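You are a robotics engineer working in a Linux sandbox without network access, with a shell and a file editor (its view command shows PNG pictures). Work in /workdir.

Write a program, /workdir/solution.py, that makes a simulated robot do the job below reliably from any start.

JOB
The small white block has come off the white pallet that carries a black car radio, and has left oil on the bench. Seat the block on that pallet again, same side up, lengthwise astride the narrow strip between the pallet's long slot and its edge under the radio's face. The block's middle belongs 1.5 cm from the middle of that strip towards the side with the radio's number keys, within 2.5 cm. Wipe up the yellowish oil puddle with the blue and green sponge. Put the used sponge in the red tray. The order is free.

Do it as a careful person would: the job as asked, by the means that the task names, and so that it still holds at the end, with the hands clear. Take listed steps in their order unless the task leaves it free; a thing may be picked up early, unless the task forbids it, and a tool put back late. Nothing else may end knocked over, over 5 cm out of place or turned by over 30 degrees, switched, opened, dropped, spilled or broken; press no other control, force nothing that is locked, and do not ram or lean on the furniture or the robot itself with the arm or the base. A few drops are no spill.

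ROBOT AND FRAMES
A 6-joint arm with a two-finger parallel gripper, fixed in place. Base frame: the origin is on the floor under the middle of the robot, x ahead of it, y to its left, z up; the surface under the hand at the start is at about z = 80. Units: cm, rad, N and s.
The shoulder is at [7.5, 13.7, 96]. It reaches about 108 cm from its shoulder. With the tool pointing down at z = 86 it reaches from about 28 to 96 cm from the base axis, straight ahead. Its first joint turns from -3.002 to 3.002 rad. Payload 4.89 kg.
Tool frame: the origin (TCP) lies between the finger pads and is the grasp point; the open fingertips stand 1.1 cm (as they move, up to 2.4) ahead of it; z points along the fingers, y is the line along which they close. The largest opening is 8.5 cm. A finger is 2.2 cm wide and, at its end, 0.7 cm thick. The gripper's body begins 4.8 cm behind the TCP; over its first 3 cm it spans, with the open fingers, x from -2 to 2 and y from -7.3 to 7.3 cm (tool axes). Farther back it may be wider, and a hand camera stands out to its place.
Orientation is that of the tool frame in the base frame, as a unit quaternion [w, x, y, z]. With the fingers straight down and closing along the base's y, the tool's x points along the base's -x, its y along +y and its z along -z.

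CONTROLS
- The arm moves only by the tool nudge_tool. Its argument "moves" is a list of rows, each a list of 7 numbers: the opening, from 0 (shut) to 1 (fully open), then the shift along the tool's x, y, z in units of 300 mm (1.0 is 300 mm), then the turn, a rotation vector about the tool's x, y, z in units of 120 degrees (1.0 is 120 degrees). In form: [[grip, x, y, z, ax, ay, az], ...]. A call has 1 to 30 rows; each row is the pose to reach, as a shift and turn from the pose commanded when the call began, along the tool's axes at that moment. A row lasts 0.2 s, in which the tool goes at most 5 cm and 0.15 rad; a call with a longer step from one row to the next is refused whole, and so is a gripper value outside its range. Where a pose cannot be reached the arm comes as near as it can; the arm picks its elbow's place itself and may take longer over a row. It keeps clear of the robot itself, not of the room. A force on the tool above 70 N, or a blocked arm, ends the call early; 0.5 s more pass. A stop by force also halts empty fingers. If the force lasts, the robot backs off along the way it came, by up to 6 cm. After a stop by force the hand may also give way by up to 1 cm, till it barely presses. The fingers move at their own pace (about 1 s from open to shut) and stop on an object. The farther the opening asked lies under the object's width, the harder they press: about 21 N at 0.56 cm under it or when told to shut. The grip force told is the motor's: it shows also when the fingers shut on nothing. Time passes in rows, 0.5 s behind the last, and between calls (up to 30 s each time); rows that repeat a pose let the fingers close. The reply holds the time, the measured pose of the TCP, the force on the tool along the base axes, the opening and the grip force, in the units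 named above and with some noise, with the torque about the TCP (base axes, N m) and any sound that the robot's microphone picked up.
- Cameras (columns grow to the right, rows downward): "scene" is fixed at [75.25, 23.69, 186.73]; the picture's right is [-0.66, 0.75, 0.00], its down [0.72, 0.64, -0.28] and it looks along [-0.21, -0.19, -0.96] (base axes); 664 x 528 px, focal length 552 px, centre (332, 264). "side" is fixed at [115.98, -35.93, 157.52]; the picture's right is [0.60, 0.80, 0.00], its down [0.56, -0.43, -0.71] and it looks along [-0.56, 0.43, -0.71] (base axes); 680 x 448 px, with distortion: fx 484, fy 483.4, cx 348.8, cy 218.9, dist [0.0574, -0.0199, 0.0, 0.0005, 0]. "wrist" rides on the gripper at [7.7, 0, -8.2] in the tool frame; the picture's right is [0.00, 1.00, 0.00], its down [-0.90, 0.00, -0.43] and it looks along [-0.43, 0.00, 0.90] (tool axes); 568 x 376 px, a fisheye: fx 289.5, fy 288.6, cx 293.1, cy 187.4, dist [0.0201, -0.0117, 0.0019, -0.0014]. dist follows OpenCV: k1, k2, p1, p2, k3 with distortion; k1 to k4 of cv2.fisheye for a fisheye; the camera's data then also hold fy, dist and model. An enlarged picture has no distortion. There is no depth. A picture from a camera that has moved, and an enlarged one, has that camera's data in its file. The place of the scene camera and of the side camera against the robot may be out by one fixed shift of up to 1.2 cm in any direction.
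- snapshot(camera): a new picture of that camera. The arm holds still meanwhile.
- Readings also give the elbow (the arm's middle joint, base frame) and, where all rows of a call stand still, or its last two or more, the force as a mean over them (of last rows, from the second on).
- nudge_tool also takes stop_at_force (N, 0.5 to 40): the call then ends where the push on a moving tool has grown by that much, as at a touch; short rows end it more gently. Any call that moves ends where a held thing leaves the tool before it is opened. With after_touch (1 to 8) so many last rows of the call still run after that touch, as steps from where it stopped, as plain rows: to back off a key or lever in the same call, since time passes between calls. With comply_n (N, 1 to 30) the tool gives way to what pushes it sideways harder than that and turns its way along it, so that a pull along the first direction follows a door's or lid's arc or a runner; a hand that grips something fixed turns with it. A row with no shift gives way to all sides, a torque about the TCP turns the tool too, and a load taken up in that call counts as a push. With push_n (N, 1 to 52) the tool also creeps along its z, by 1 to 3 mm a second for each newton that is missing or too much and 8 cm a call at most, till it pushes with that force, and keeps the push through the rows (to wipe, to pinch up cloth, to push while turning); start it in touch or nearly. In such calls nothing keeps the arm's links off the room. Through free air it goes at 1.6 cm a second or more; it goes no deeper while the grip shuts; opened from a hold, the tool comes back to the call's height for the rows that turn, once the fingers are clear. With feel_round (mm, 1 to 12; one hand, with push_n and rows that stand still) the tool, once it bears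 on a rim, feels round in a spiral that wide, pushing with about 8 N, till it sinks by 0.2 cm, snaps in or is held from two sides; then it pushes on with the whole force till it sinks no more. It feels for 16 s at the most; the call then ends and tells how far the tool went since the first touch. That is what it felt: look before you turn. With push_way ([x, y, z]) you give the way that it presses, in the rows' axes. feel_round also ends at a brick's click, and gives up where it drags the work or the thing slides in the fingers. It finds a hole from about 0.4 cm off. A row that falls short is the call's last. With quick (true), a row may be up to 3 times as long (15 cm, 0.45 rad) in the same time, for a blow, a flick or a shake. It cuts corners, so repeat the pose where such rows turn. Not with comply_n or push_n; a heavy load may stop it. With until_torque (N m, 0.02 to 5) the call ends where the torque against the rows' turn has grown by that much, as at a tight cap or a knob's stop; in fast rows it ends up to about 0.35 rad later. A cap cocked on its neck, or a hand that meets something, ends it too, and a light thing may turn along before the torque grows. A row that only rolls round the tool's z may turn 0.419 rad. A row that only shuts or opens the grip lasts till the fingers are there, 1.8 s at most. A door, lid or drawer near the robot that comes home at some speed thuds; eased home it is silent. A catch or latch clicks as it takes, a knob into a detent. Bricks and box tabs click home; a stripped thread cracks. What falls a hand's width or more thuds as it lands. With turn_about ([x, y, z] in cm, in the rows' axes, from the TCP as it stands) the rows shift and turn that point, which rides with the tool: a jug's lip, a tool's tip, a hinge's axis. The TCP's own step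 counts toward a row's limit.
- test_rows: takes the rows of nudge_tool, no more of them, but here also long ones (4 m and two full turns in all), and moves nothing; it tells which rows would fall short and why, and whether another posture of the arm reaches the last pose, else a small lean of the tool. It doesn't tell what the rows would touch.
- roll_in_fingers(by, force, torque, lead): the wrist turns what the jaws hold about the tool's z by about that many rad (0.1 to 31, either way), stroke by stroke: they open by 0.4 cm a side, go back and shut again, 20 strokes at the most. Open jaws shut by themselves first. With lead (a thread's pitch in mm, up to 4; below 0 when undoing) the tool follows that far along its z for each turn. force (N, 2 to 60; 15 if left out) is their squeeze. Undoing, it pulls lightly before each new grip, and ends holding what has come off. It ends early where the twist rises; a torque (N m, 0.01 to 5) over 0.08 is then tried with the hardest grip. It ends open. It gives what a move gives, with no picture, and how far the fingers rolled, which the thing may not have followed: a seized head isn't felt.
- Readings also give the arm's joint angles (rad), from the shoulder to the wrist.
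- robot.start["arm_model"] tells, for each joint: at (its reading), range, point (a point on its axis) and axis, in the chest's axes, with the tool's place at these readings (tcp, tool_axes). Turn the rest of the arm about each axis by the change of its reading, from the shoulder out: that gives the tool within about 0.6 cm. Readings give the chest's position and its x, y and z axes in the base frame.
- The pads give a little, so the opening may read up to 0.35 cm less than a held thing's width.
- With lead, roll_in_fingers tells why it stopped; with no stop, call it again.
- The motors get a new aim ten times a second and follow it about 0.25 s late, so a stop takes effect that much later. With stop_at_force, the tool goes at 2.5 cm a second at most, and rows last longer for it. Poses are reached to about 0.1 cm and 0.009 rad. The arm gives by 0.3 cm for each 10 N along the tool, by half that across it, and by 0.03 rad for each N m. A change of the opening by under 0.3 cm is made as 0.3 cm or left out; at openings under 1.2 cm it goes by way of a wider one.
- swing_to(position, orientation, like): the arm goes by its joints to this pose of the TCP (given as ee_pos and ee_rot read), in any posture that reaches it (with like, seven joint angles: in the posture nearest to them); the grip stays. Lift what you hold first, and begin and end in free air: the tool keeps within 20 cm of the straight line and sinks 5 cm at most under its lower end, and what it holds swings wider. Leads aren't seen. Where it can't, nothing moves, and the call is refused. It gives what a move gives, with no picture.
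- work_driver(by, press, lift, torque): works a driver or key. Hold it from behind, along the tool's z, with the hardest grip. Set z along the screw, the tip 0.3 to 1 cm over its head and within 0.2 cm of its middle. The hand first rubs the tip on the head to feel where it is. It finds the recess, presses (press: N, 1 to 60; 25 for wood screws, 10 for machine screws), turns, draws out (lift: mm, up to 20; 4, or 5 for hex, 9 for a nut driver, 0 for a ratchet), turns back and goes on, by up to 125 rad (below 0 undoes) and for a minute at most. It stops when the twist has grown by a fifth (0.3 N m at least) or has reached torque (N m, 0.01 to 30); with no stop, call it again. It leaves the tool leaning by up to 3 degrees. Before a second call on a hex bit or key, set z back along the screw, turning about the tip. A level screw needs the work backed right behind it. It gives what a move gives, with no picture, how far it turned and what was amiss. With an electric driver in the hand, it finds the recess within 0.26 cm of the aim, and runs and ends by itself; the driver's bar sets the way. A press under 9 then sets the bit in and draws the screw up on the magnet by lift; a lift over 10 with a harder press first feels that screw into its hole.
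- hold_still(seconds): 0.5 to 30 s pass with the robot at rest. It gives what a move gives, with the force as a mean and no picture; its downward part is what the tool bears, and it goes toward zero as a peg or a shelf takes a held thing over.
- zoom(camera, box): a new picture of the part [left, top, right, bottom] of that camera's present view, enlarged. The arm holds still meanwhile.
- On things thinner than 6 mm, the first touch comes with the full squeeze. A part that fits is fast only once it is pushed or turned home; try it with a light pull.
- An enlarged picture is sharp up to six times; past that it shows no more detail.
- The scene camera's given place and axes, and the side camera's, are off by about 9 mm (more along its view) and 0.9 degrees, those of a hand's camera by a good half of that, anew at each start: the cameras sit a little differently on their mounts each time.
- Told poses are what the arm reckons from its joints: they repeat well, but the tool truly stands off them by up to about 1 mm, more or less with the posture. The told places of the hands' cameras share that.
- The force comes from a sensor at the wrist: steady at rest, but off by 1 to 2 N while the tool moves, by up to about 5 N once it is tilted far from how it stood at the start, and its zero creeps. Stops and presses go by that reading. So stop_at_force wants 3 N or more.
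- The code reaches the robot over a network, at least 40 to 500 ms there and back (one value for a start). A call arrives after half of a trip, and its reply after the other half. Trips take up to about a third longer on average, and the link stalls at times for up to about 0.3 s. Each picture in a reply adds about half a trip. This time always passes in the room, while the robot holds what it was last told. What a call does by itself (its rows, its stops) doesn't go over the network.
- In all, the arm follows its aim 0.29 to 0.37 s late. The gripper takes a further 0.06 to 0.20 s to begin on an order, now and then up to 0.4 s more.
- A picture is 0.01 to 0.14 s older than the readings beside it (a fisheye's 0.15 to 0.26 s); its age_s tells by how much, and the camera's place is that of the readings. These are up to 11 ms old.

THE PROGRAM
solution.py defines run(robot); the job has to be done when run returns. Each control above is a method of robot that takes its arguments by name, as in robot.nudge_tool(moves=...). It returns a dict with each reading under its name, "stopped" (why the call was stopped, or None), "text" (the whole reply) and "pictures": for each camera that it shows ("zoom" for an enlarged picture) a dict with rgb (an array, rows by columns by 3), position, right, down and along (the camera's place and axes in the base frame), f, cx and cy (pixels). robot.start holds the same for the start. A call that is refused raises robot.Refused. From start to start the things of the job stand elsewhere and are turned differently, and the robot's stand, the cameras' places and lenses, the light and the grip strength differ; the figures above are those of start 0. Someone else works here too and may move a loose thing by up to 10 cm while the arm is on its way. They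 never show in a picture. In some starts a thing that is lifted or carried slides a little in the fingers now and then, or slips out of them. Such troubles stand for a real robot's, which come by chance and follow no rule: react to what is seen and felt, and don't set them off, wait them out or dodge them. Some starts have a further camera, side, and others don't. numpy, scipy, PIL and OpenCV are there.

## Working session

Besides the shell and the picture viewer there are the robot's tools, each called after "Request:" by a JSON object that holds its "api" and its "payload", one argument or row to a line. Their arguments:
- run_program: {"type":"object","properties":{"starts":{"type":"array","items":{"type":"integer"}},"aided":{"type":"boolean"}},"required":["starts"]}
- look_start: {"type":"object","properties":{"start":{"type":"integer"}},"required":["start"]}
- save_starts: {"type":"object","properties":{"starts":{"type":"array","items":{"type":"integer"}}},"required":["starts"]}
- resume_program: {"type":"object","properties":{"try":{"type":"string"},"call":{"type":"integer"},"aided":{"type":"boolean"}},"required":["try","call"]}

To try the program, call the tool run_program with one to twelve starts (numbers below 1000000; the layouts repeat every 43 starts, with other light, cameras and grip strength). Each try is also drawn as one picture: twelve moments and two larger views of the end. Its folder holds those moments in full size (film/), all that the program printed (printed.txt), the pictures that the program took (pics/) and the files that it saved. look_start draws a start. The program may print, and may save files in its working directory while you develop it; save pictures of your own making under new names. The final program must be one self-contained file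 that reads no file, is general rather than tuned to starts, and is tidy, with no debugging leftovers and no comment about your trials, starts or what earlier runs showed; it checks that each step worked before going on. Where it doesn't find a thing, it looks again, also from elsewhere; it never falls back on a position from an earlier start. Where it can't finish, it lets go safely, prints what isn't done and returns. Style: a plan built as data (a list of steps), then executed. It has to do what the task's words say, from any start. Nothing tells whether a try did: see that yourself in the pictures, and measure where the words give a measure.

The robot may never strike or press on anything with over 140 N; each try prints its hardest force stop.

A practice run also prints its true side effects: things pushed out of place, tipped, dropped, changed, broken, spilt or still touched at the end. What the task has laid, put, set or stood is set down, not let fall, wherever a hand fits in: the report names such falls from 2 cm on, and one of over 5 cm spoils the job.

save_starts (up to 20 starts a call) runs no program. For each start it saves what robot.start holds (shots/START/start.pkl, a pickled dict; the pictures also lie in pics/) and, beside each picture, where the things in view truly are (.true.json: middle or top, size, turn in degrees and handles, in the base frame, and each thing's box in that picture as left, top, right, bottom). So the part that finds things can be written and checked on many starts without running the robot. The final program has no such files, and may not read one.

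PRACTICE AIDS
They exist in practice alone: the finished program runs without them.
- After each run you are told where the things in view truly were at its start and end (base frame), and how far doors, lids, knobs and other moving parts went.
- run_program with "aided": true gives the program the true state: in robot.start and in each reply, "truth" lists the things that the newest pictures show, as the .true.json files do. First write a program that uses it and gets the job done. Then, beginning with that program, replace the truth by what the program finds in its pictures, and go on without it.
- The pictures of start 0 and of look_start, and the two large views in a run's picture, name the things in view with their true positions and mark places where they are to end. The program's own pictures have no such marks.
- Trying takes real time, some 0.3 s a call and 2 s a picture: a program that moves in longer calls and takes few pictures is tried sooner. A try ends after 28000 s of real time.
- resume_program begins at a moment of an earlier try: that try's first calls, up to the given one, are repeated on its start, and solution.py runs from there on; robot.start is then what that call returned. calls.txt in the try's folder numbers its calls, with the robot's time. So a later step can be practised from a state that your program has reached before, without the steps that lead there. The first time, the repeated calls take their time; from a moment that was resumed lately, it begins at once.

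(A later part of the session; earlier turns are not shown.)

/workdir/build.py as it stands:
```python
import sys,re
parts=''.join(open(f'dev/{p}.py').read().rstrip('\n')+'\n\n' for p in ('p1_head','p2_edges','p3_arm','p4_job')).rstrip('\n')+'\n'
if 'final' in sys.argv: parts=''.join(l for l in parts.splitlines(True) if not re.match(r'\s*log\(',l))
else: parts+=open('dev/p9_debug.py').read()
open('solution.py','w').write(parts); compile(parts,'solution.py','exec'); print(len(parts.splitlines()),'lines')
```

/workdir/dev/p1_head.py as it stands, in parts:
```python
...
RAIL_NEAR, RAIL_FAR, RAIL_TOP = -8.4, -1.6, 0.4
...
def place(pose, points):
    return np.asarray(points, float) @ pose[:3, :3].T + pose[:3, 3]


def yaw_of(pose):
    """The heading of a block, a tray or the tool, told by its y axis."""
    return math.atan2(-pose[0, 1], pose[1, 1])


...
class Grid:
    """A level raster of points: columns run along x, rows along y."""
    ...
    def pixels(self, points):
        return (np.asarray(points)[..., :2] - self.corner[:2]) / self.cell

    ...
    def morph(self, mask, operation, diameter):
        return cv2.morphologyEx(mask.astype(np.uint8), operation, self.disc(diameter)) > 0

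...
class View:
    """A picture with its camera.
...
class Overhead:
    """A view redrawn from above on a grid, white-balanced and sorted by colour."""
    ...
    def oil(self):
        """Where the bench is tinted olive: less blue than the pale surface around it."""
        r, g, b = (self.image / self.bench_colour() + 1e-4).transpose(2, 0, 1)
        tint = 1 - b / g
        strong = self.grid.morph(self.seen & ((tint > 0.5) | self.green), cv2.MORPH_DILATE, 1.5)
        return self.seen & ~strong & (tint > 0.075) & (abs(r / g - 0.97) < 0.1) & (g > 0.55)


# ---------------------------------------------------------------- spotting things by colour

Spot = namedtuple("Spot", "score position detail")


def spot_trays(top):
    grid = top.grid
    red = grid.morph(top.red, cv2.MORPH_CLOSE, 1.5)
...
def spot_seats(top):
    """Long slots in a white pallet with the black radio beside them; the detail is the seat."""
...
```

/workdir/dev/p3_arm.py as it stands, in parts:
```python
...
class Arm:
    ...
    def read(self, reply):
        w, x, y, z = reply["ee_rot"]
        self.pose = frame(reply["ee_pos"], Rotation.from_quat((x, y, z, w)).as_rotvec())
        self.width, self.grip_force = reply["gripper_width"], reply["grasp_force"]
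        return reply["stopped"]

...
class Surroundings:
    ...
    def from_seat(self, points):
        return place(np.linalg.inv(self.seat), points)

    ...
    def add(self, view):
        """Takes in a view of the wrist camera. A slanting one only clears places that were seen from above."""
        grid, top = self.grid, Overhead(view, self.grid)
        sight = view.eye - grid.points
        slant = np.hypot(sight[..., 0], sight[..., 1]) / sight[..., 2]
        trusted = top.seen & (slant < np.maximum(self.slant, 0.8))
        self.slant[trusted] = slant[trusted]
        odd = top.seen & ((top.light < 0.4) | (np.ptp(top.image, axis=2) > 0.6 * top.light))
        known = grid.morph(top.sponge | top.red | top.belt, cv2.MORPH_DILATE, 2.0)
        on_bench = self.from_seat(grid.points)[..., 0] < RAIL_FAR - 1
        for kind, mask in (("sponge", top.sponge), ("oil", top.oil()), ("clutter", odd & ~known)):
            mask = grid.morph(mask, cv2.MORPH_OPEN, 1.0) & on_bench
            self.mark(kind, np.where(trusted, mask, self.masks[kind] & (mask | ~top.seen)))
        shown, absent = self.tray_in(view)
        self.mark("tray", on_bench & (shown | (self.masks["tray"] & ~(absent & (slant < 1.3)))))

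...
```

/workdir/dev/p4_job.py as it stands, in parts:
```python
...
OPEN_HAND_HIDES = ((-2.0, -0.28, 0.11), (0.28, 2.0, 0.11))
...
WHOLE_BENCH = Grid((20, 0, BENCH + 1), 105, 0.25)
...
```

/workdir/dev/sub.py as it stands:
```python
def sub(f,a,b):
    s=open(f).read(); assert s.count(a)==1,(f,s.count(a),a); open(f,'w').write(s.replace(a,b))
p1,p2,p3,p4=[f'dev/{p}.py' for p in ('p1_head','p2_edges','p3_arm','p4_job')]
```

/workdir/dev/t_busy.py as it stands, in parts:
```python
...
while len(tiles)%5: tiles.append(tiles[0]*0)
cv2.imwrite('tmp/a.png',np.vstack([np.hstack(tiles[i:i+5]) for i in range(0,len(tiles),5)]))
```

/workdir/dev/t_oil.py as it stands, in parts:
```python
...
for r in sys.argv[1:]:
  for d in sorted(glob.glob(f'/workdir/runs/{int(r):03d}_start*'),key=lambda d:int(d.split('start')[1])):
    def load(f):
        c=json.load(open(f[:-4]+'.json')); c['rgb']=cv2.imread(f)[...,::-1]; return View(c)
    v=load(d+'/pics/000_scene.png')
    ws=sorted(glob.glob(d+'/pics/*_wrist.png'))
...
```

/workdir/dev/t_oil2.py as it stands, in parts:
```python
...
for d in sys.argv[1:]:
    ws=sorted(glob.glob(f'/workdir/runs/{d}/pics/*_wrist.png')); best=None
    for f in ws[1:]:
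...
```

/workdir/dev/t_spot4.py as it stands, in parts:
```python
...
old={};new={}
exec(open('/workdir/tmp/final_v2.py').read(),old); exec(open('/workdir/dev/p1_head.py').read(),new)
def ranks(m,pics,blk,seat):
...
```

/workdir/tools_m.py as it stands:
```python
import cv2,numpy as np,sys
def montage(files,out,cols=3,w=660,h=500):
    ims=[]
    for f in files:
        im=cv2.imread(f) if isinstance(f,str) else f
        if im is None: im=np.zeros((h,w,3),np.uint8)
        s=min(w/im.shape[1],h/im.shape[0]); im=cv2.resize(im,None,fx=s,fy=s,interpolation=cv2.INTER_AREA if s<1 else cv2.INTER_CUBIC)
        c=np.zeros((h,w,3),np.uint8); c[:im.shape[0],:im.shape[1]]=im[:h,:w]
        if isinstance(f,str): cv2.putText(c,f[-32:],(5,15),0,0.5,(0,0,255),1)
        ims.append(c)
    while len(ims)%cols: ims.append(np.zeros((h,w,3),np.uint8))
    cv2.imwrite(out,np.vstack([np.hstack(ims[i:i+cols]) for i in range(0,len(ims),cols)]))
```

View /workdir/tmp/oil.png

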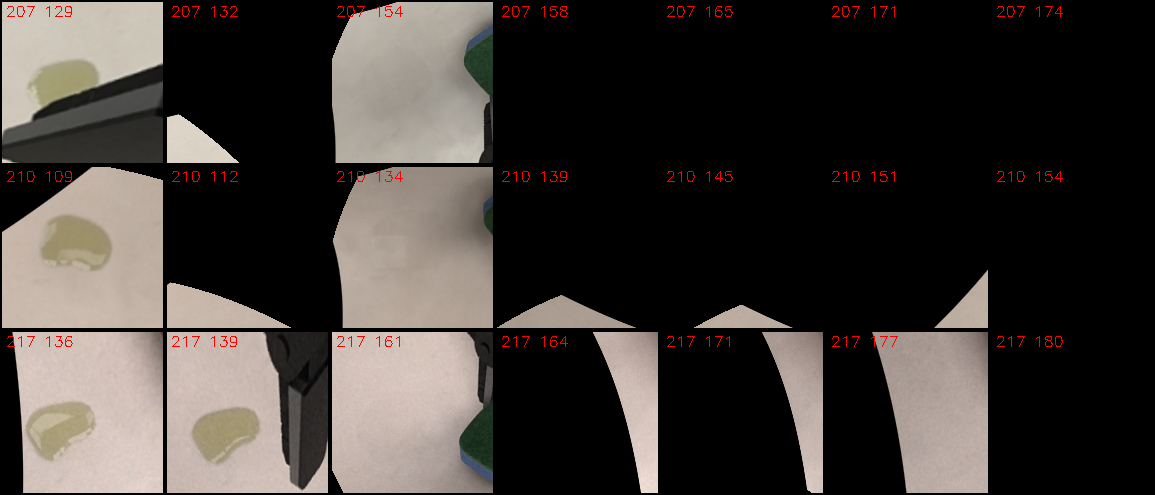

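```bash
cd /workdir && cat > tmp/e1.py <<'EOF'
exec(open('dev/sub.py').read())
p1,p3='dev/p1_head.py','dev/p3_arm.py'
sub(p1,'''        return self.seen & ~strong & (tint > 0.075) & (abs(r / g - 0.97) < 0.1) & (g > 0.55)
''','''        return self.seen & ~strong & (tint > 0.075) & (abs(r / g - 0.97) < 0.1) & (g > 0.55)

    def outlined(self, region):
        """Patches in a region that are wider than the block and have an edge all round, such as a steel dish."""
        grid = self.grid
        edges = cv2.morphologyEx(self.light, cv2.MORPH_GRADIENT, np.ones((2, 2))) > 0.1 * self.light + 0.02
        edges = grid.morph(edges & region & grid.morph(self.seen, cv2.MORPH_ERODE, 1.0), cv2.MORPH_CLOSE, 1.0)
        outlines = cv2.findContours(edges.astype(np.uint8), cv2.RETR_EXTERNAL, cv2.CHAIN_APPROX_SIMPLE)[0]
        return grid.morph(cv2.drawContours(np.zeros(grid.shape, np.uint8), outlines, -1, 1, -1), cv2.MORPH_OPEN, 6.0)
''')
sub(p3,'''        odd = top.seen & ((top.light < 0.4) | (np.ptp(top.image, axis=2) > 0.6 * top.light))
        known = grid.morph(top.sponge | top.red | top.belt, cv2.MORPH_DILATE, 2.0)
        on_bench = self.from_seat(grid.points)[..., 0] < RAIL_FAR - 1
        for kind, mask in (("sponge", top.sponge), ("oil", top.oil()), ("clutter", odd & ~known)):
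''','''        x, oil = self.from_seat(grid.points)[..., 0], top.oil()
        on_bench = x < RAIL_FAR - 1
        known = grid.morph(top.sponge | top.red | top.belt, cv2.MORPH_DILATE, 2.0)
        odd = top.seen & ((top.light < 0.4) | (np.ptp(top.image, axis=2) > 0.6 * top.light))
        odd |= top.outlined((x < RAIL_NEAR) & ~grid.morph(known | oil, cv2.MORPH_DILATE, 2.0))
        for kind, mask in (("sponge", top.sponge), ("oil", oil), ("clutter", odd & ~known)):
''')
EOF
cat dev/sub.py; python3 tmp/e1.py
cat > dev/t_busy2.py <<'EOF'
import sys,glob,json,random,time
src=''.join(open(f'dev/{p}.py').read()+'\n' for p in ('p1_head','p2_edges','p3_arm','p4_job')); exec(src)
from multiprocessing import Pool
def load(f,**k):
    c=json.load(open(f[:-4]+'.json')); c['rgb']=cv2.imread(f)[...,::-1]; return View(c,**k)
def one(d):
    sp=[s for f in glob.glob(d+'/pics/000_s*.png') for s in spot_seats(Overhead(load(f),WHOLE_BENCH))]
    if not sp: return None
    seat=max(sp,key=lambda s:s.score).detail
    g=Grid((20,0,81),105,.5); x=place(np.linalg.inv(seat),g.points)[...,0]
    scene=Overhead(load(d+'/pics/000_scene.png'),g); im=(np.clip(scene.image,0,1.3)/1.3*255).astype('u1')[...,::-1].copy()
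    masks=[]
    for f in sorted(glob.glob(d+'/pics/*_wrist.png'))[1:]:
        v=load(f,hidden=OPEN_HAND_HIDES); top=Overhead(v,g); oil=top.oil()
        sight=v.eye-g.points; slant=np.hypot(sight[...,0],sight[...,1])/sight[...,2]
        known=g.morph(top.sponge|top.red|top.belt,cv2.MORPH_DILATE,2.0)
        masks.append(top.outlined((x<RAIL_NEAR)&~g.morph(known|oil,cv2.MORPH_DILATE,2.0))&(slant<1.3)&~known)
    c=g.pixels(place(seat,(-25,0,0))); M=cv2.getRotationMatrix2D((float(c[0]),float(c[1])),math.degrees(yaw_of(seat))+90,1.5); M[:,2]+=np.array([150,90])-c
    im=cv2.warpAffine(im,M,(300,180))
    for m in masks:
        cv2.drawContours(im,cv2.findContours(cv2.warpAffine(m.astype('u1'),M,(300,180)),cv2.RETR_LIST,cv2.CHAIN_APPROX_NONE)[0],-1,(255,0,255),1)
    cv2.putText(im,d.split('start')[1],(3,175),0,.5,(0,0,255),2)
    return im
ds=[d for r in sys.argv[1:] for d in sorted(glob.glob(f'runs/{int(r):03d}_start*'))]
tiles=[t for t in Pool(4).map(one,ds) if t is not None]
while len(tiles)%5: tiles.append(tiles[0]*0)
cv2.imwrite('tmp/a.png',np.vstack([np.hstack(tiles[i:i+5]) for i in range(0,len(tiles),5)]))
EOF
time python3 dev/t_busy2.py 28 31
```

```text
def sub(f,a,b):
    s=open(f).read(); assert s.count(a)==1,(f,s.count(a),a); open(f,'w').write(s.replace(a,b))
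p1,p2,p3,p4=[f'dev/{p}.py' for p in ('p1_head','p2_edges','p3_arm','p4_job')]
real	0m17.729s
user	0m33.520s
sys	0m0.936s
```

View /workdir/tmp/a.png

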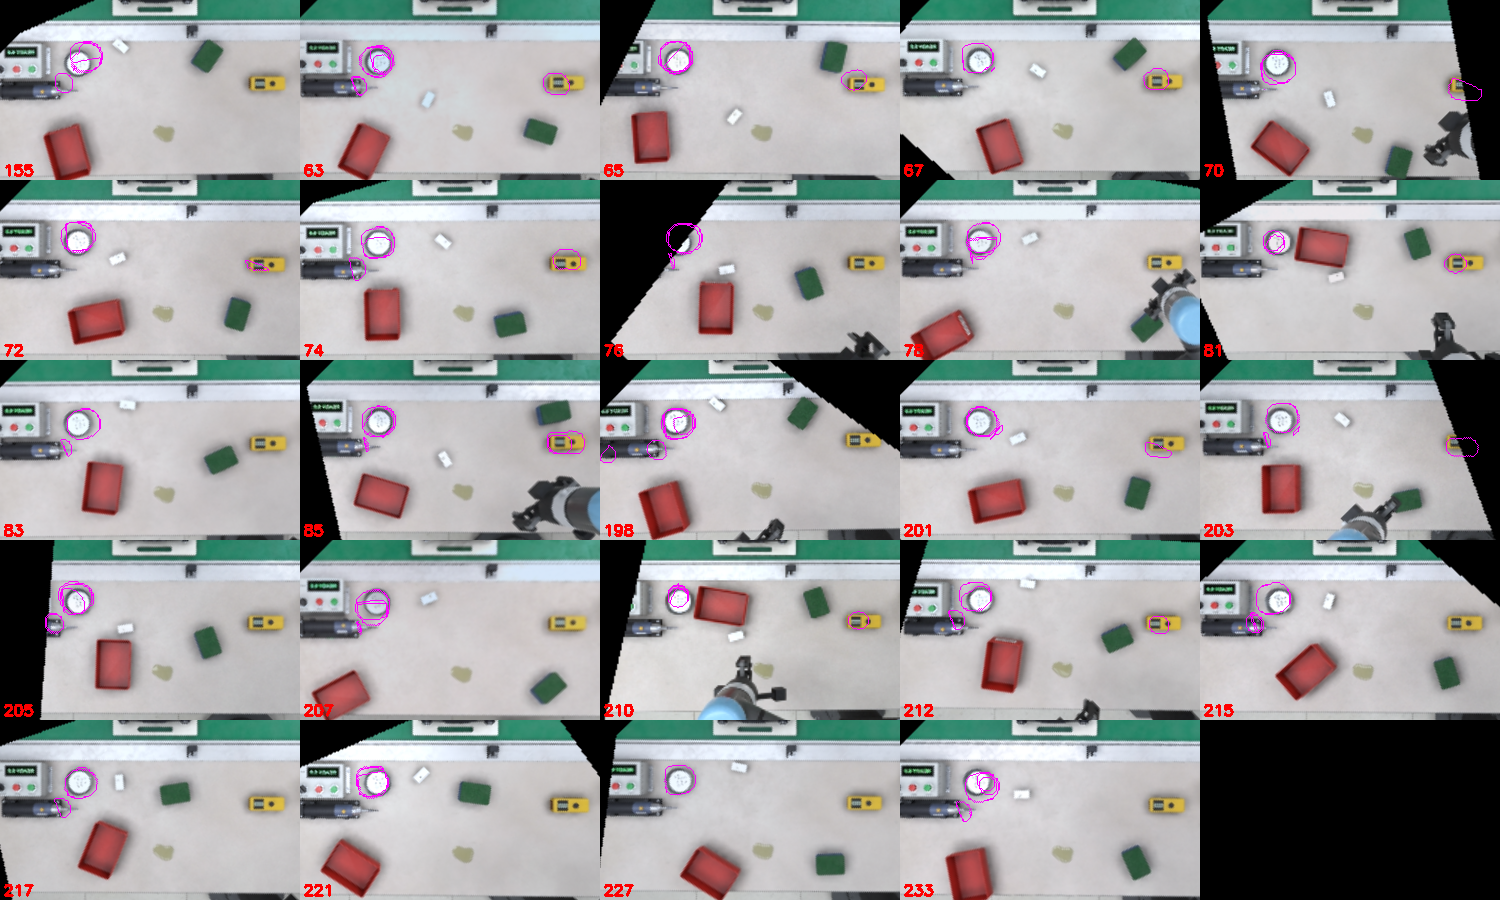

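```bash
cd /workdir && python3 build.py && python3 -c "import solution" && echo ok
```

```text
1666 lines
ok
```

Request:
{"api": "resume_program", "payload": {
  "try": "runs/031_start201",
  "call": 30
}}

```text
start 201: the program crashed; ended at 48 s after 0 calls; force stops 0; side effects: sponge was laid on the spill, not wiped over it; picture: runs/032_start201/film.png
truly, at the start (base frame, cm): small white edge block middle [87.2, -9.1, 80.9], turned 112.0 degrees; pallet front edge top [94.3, 13.2, 80.0], turned -45.0 degrees; sponge middle [46.6, 6.0, 81.6]; reject tray middle [77.4, -27.7, 82.7], turned 33.0 degrees; label printer plug middle [40.5, 42.6, 86.2], turned -45.0 degrees; printer lid middle [21.2, 36.7, 88.2], turned to -0.0 degrees (shut 0.0, open 110.0); blue print button middle [18.0, 29.3, 87.7], slid to -0.0 (shut 0.0, open 0.2); scan button middle [50.4, 25.2, 82.6], slid to -0.0 (shut 0.0, open 0.2); label printer cord middle [34.1, 40.7, 80.8]; label printer middle [18.8, 34.4, 83.9], turned -45.0 degrees; yellow code scanner middle [51.3, 24.4, 81.3], turned -45.0 degrees
truly, at the end (base frame, cm): small white edge block middle [93.5, -10.4, 80.9], turned 119.0 degrees; pallet front edge top [94.3, 13.2, 80.0], turned -45.0 degrees; sponge middle [46.6, 6.0, 81.6]; reject tray middle [77.4, -27.7, 82.7], turned 33.0 degrees; screwdriver bit middle [95.4, -22.3, 83.1], turned to -0.0 degrees (shut 0.0, open 360.0); screwdriver chuck middle [97.2, -24.1, 83.1], slid to -0.0 (shut 0.0, open 0.3); steel screw dish middle [100.4, -14.8, 80.9], turned -45.0 degrees; radio eject key middle [104.2, 11.3, 93.6], slid to -0.0 (shut 0.0, open 0.1); radio number one key middle [102.8, 12.1, 92.1], slid to -0.0 (shut 0.0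, open 0.1); radio number two key middle [104.0, 11.2, 92.1], slid to -0.0 (shut 0.0, open 0.1); radio number three key middle [105.2, 10.2, 92.1], slid to -0.0 (shut 0.0, open 0.1); radio number four key middle [102.7, 12.0, 90.8], slid to -0.0 (shut 0.0, open 0.1); radio number five key middle [103.9, 11.0, 90.8], slid to -0.0 (shut 0.0, open 0.1); radio number six key middle [105.0, 10.1, 90.7], slid to -0.0 (shut 0.0, open 0.1); radio upper right soft key middle [101.1, 13.3, 90.2], slid to -0.0 (shut 0.0, open 0.1); radio number seven key middle [102.6, 11.9, 89.5], slid to -0.0 (shut 0.0, open 0.1)
truly, parts that move: printer lid turns from 0 (shut) to 110 (open) degrees: -0 at the start, -0 to -0 on the way, -0 at the end; blue print button slides from 0 (shut) to 2 (open) mm: -0 at the start, -0 to -0 on the way, -0 at the end; scan button slides from 0 (shut) to 2 (open) mm: -0 at the start, -0 to -0 on the way, -0 at the end; radio power key slides from 0 (shut) to 1 (open) mm: -0 at the start, -0 to -0 on the way, -0 at the end; radio am key slides from 0 (shut) to 1 (open) mm: -0 at the start, -0 to -0 on the way, -0 at the end; radio upper left soft key slides from 0 (shut) to 1 (open) mm: -0 at the start, -0 to -0 on the way, -0 at the end; radio number one key slides from 0 (shut) to 1 (open) mm: -0 at the start, -0 to -0 on the way, -0 at the end; radio eject key slides from 0 (shut) to 1 (open) mm: -0 at the start, -0 to -0 on the way, -0 at the end
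Traceback (most recent call last):
  File "solution.py", line 1665, in run
    _run(_Spy(robot))
    ~~~~^^^^^^^^^^^^^
  File "solution.py", line 1614, in run
    hand = Hand(robot)
  File "solution.py", line 886, in __init__
    self.lens = View(robot.start["pictures"]["wrist"])
                     ~~~~~~~~~~~~~~~~~~~~~~~^^^^^^^^^
KeyError: 'wrist'
```

Request:
{"api": "resume_program", "payload": {
  "try": "runs/031_start201",
  "call": 32
}}

```text
start 201: the program ran to its end; ended at 317 s after 159 calls; force stops 0; side effects: none; picture: runs/033_start201/film.png
truly, at the start (base frame, cm): small white edge block middle [87.2, -9.1, 80.9], turned 112.0 degrees; pallet front edge top [94.3, 13.2, 80.0], turned -45.0 degrees; sponge middle [46.6, 6.0, 81.6]; reject tray middle [77.4, -27.7, 82.7], turned 33.0 degrees; label printer plug middle [40.5, 42.6, 86.2], turned -45.0 degrees; printer lid middle [21.2, 36.7, 88.2], turned to -0.0 degrees (shut 0.0, open 110.0); blue print button middle [18.0, 29.3, 87.7], slid to -0.0 (shut 0.0, open 0.2); scan button middle [50.4, 25.2, 82.6], slid to -0.0 (shut 0.0, open 0.2); label printer cord middle [34.1, 40.7, 80.8]; label printer middle [18.8, 34.4, 83.9], turned -45.0 degrees; yellow code scanner middle [51.3, 24.4, 81.3], turned -45.0 degrees
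truly, at the end (base frame, cm): small white edge block middle [94.5, 13.1, 80.9], turned -45.0 degrees; pallet front edge top [94.3, 13.2, 80.0], turned -45.0 degrees; sponge middle [77.4, -27.8, 82.0]; reject tray middle [77.4, -27.7, 82.7], turned 33.0 degrees; screwdriver bit middle [95.4, -22.3, 83.1], turned to -0.0 degrees (shut 0.0, open 360.0); screwdriver chuck middle [97.2, -24.1, 83.1], slid to -0.0 (shut 0.0, open 0.3); radio number one key middle [102.8, 12.1, 92.1], slid to -0.0 (shut 0.0, open 0.1); radio eject key middle [104.2, 11.3, 93.6], slid to -0.0 (shut 0.0, open 0.1); radio upper right soft key middle [101.1, 13.3, 90.2], slid to -0.0 (shut 0.0, open 0.1); steel screw dish middle [100.4, -14.8, 80.9], turned -45.0 degrees; radio number four key middle [102.7, 12.0, 90.8], slid to -0.0 (shut 0.0, open 0.1); radio number two key middle [104.0, 11.2, 92.1], slid to -0.0 (shut 0.0, open 0.1); radio upper left soft key middle [92.4, 21.9, 90.2], slid to -0.0 (shut 0.0, open 0.1); radio power key middle [90.5, 25.0, 93.6], slid to -0.0 (shut 0.0, open 0.1); radio am key middle [91.0, 24.0, 92.0], slid to -0.0 (shut 0.0, open 0.1); radio number five key middle [103.9, 11.0, 90.8], slid to -0.0 (shut 0.0, open 0.1)
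truly, parts that move: printer lid turns from 0 (shut) to 110 (open) degrees: -0 at the start, -0 to -0 on the way, -0 at the end; blue print button slides from 0 (shut) to 2 (open) mm: -0 at the start, -0 to -0 on the way, -0 at the end; scan button slides from 0 (shut) to 2 (open) mm: -0 at the start, -0 to -0 on the way, -0 at the end; screwdriver bit turns from 0 (shut) to 360 (open) degrees: -0 at the start, -0 to -0 on the way, -0 at the end; screwdriver chuck slides from 0 (shut) to 3 (open) mm: -0 at the start, -0 to -0 on the way, -0 at the end; radio eject key slides from 0 (shut) to 1 (open) mm: -0 at the start, -0 to -0 on the way, -0 at the end; radio number one key slides from 0 (shut) to 1 (open) mm: -0 at the start, -0 to -0 on the way, -0 at the end; radio number two key slides from 0 (shut) to 1 (open) mm: -0 at the start, -0 to -0 on the way, -0 at the end
setback: the thing slipped out of the fingers
done: the pallet is found and measured
done: the block is seated on the pallet
done: the oil is wiped up
done: the sponge is laid in the red tray
done: the block is in its seat at the end
done: the hand is clear of the work
```

```bash
cd /workdir && python3 show.py 33.201 | cut -c1-220 | head -90
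```

```text
sighting spot_seats 0.71 [93.5 12.  80. ]
PIC 1 call 3 zoom  []
PIC 2 call 6 zoom  []
PIC 3 call 9 zoom  []
PIC 4 call 12 zoom  []
mount [ 0.36  0.3  -0.68] [-0.011   0.0036  0.0081] [94.53 13.35 79.99] yaw 44.5 0.99
sighting spot_blocks 0.08 [ 93.5 -11.   81. ]
PIC 5 call 15 snapshot  []
PIC 6 call 17 zoom  []
first look [ 93.5 -11.   81. ] [(11.5, 0.87), (11.2, 0.87)]
PIC 7 call 20 zoom  []
two looks 0.83 [ 93.55 -10.25  80.9 ] yaw 118.5 roll -0.1 pitch 0.1
seated? -17.25 -16.13 0.0 2.861
choose take the block 3.42
transfer -1.57 -0.12 [78.8  -7.74 80.9 ] yaw -45.5 roll -0.1 pitch 0.0
jaws 4.300741651181581 4.32 0.1
PIC 8 call 26 zoom  []
hover 0.93 [ 93.58 -10.26  80.91] yaw 118.4 roll -0.2 pitch 0.1
jaws 1.8513456933019974 2.59 35.5
move 20 [ 82.66 -12.42  84.25] yaw 0.63 lean -0.12 side -0.01 1.49 0.4 {g: 12.0} stopped in row 20: the held thing left the tool; the commanded pose is now the measured one
PRINT setback: the thing slipped out of the fingers
jaws 4.351345693301997 4.39 0.1
PIC 9 call 40 snapshot  []
PIC 10 call 42 zoom  []
first look [ 82.5 -12.6  81. ] [(13.7, 0.93), (13.1, 0.91)]
PIC 11 call 45 zoom  []
two looks 0.84 [ 82.6  -11.69  80.56] yaw 39.4 roll 45.3 pitch -0.2
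seated? -26.12 -10.12 -0.08 1.641
choose take the block 2.05
transfer 0.0 -0.6 [ 78.78 -10.56  80.96] yaw -45.5 roll -2.9 pitch 0.0
jaws 6.707157504447198 6.67 0.1
PIC 12 call 50 zoom  []
hover 0.96 [ 82.65 -11.71  80.55] yaw 39.2 roll 45.4 pitch -0.2
jaws 4.258627570933447 4.99 35.8
move 9 [ 77.63 -11.8   82.42] yaw 0.78 lean 0.23 side -0.00 4.99 35.3 {g: 4.0} stopped in row 9: TOUCH
set down at -0.07 [ 78.58 -10.87  80.91] yaw -45.4 roll -2.6 pitch -0.1
jaws 6.19 6.19 0.1
PIC 13 call 65 snapshot  []
PIC 14 call 67 zoom  []
first look [ 78.6 -10.9  80.9] [(12.1, 0.88), (12.1, 0.88)]
PIC 15 call 70 zoom  []
two looks 0.84 [ 78.55 -10.87  80.81] yaw -45.2 roll -0.3 pitch -0.0
seated? -28.37 -6.05 -0.09 0.007
choose take the block 0.03
transfer 0.0 0.37 [91.33 10.19 82.5 ] yaw -45.5 roll -0.0 pitch 0.0
jaws 6.701427250994504 6.72 0.2
PIC 16 call 75 zoom  []
hover 0.95 [ 78.56 -10.85  80.85] yaw -45.2 roll -0.3 pitch -0.0
jaws 4.250271918821669 4.99 36.4
PIC 17 call 83 zoom  []
hold 0.9 0.89 [91.39 10.25 81.6 ] yaw -45.7 roll -3.9 pitch -0.1 expected [91.31 10.18 82.48] yaw -45.7 roll -0.2 pitch -0.2
move 12 [93.62 12.41 84.4 ] yaw 0.78 lean 0.30 side -0.00 4.99 35.5 {g: 4.0} stopped in row 12: TOUCH
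edge at [ 0.12 -0.03  0.83]
move 7 [93.62 12.38 83.43] yaw 0.78 lean 0.29 side -0.00 4.99 35.1 {g: 4.0} stopped in row 6: TOUCH
set down at -0.15 [94.64 13.38 80.75] yaw -45.3 roll 0.2 pitch -0.1
jaws 6.19 6.19 0.0
PIC 18 call 94 snapshot  []
PIC 19 call 96 zoom  []
first look [94.6 13.4 80.8] [(10.0, 0.92), (10.0, 0.92)]
PIC 20 call 99 zoom  []
two looks 0.88 [94.51 13.25 80.92] yaw -45.8 roll -0.1 pitch 0.0
seated? -0.08 -0.05 0.02 0.006
PIC 21 call 102 snapshot  []
sighting spot_puddles 0.83 [ 63.5 -11.8  81. ]
PIC 22 call 105 snapshot  []
puddles [(0.58, array([ 63.8, -11.4,  80. ]), array([6.7, 6. ]))]
sighting spot_trays 1.0 [ 77.  -30.1  81. ]
PIC 23 call 108 snapshot  []
tray ('[ 77.42 -27.71  80.  ] yaw 123.8', 0.97, 0.97)
PIC 24 call 111 snapshot  []
sighting spot_sponges 0.32 [49.8  7.1 81. ]
PIC 25 call 114 snapshot  []
sponge ('[46.79  6.04 80.  ] yaw 60.7', (9.0, 6.0, 3.2), 0.94, 0.97)
choose take the sponge 0.09
PIC 26 call 117 snapshot  []
sponge ('[46.77  6.15 80.  ] yaw 59.6', (9.0, 6.0, 3.2), 0.94, 0.97)
choose take the sponge 0.09
jaws 4.5 4.68 6.6
choose wipe 0.2
move 6 [60.28 -5.25 83.56] yaw 0.53 lean -0.00 side -0.01 4.56 6.5 {g: 4.0} stopped in row 6: TOUCH
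move 15 [ 67.25 -17.5   83.17] yaw 0.53 lean 0.00 side 0.00 4.61 7.1 {'push_n': 6.0} None
move 1 [ 67.36 -17.61  83.19] yaw 0.52 lean 0.00 side 0.01 4.61 7.1 {'push_n': 6.0} None
move 15 [60.19 -5.43 83.  ] yaw 0.52 lean 0.00 side -0.01 4.61 7.2 {'push_n': 6.0} None
move 1 [60.18 -5.29 83.01] yaw 0.52 lean 0.00 side 0.00 4.61 7.5 {'push_n': 6.0} None
move 15 [ 67.18 -17.33  83.02] yaw 0.53 lean 0.00 side 0.01 4.61 7.2 {'push_n': 6.0} None
PIC 27 call 134 snapshot  []
oil left 0.0 seen 1.0
choose reach into the tray -0.68
PIC 28 call 137 snapshot  []
tray ('[ 77.66 -27.68  80.  ] yaw 122.6', 0.93, 0.26)
```

```bash
cd /workdir && python3 build.py final && awk 'length>120' solution.py; grep -nE "log\(|describe|trace\(|open\(|truth|start [0-9]" solution.py; python3 -m pyflakes solution.py 2>&1 | head; python3 -c "import solution"; cp solution.py tmp/final_v5.py; md5sum solution.py; rm -rf dev_bak7; cp -r dev dev_bak7; diff tmp/final_v4.py solution.py
```

```text
1599 lines
479:        light = np.log(self.rgb.mean(axis=2) + 15)
python3.13: No module named pyflakes
512a3bf2c35a0aeb6fe7131e6af02980  solution.py
265a266,273
>     def outlined(self, region):
>         """Patches in a region that are wider than the block and have an edge all round, such as a steel dish."""
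>         grid = self.grid
>         edges = cv2.morphologyEx(self.light, cv2.MORPH_GRADIENT, np.ones((2, 2))) > 0.1 * self.light + 0.02
>         edges = grid.morph(edges & region & grid.morph(self.seen, cv2.MORPH_ERODE, 1.0), cv2.MORPH_CLOSE, 1.0)
>         outlines = cv2.findContours(edges.astype(np.uint8), cv2.RETR_EXTERNAL, cv2.CHAIN_APPROX_SIMPLE)[0]
>         return grid.morph(cv2.drawContours(np.zeros(grid.shape, np.uint8), outlines, -1, 1, -1), cv2.MORPH_OPEN, 6.0)
> 
785c793,794
<         odd = top.seen & ((top.light < 0.4) | (np.ptp(top.image, axis=2) > 0.6 * top.light))
---
>         x, oil = self.from_seat(grid.points)[..., 0], top.oil()
>         on_bench = x < RAIL_FAR - 1
787,788c796,798
<         on_bench = self.from_seat(grid.points)[..., 0] < RAIL_FAR - 1
<         for kind, mask in (("sponge", top.sponge), ("oil", top.oil()), ("clutter", odd & ~known)):
---
>         odd = top.seen & ((top.light < 0.4) | (np.ptp(top.image, axis=2) > 0.6 * top.light))
>         odd |= top.outlined((x < RAIL_NEAR) & ~grid.morph(known | oil, cv2.MORPH_DILATE, 2.0))
>         for kind, mask in (("sponge", top.sponge), ("oil", oil), ("clutter", odd & ~known)):
879c889
<         self.last_seen = {}
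---
>         self.last_seen, self.blocked_grips = {}, []
919a930,934
>     def hindrance(self, grip):
>         """A cost for each time that the fingers were stopped on their way down to much the same grip."""
>         return 4.0 * sum(np.linalg.norm(grip[:2, 3] - other[:2, 3]) < 1.8 and abs(grip[:3, 1] @ other[:3, 1]) > 0.8
>                          for other in self.blocked_grips)
> 
923a939
>                 self.blocked_grips.append(pose)
1257c1273
<             cost += self.handling_risk(grip, width) + self.handling_risk(goal, width)
---
>             cost += self.hand.hindrance(grip) + self.handling_risk(grip, width) + self.handling_risk(goal, width)
1417c1433
<                 options.append((cost, (pose, opening)))
---
>                 options.append((cost + self.hand.hindrance(pose), (pose, opening)))
```

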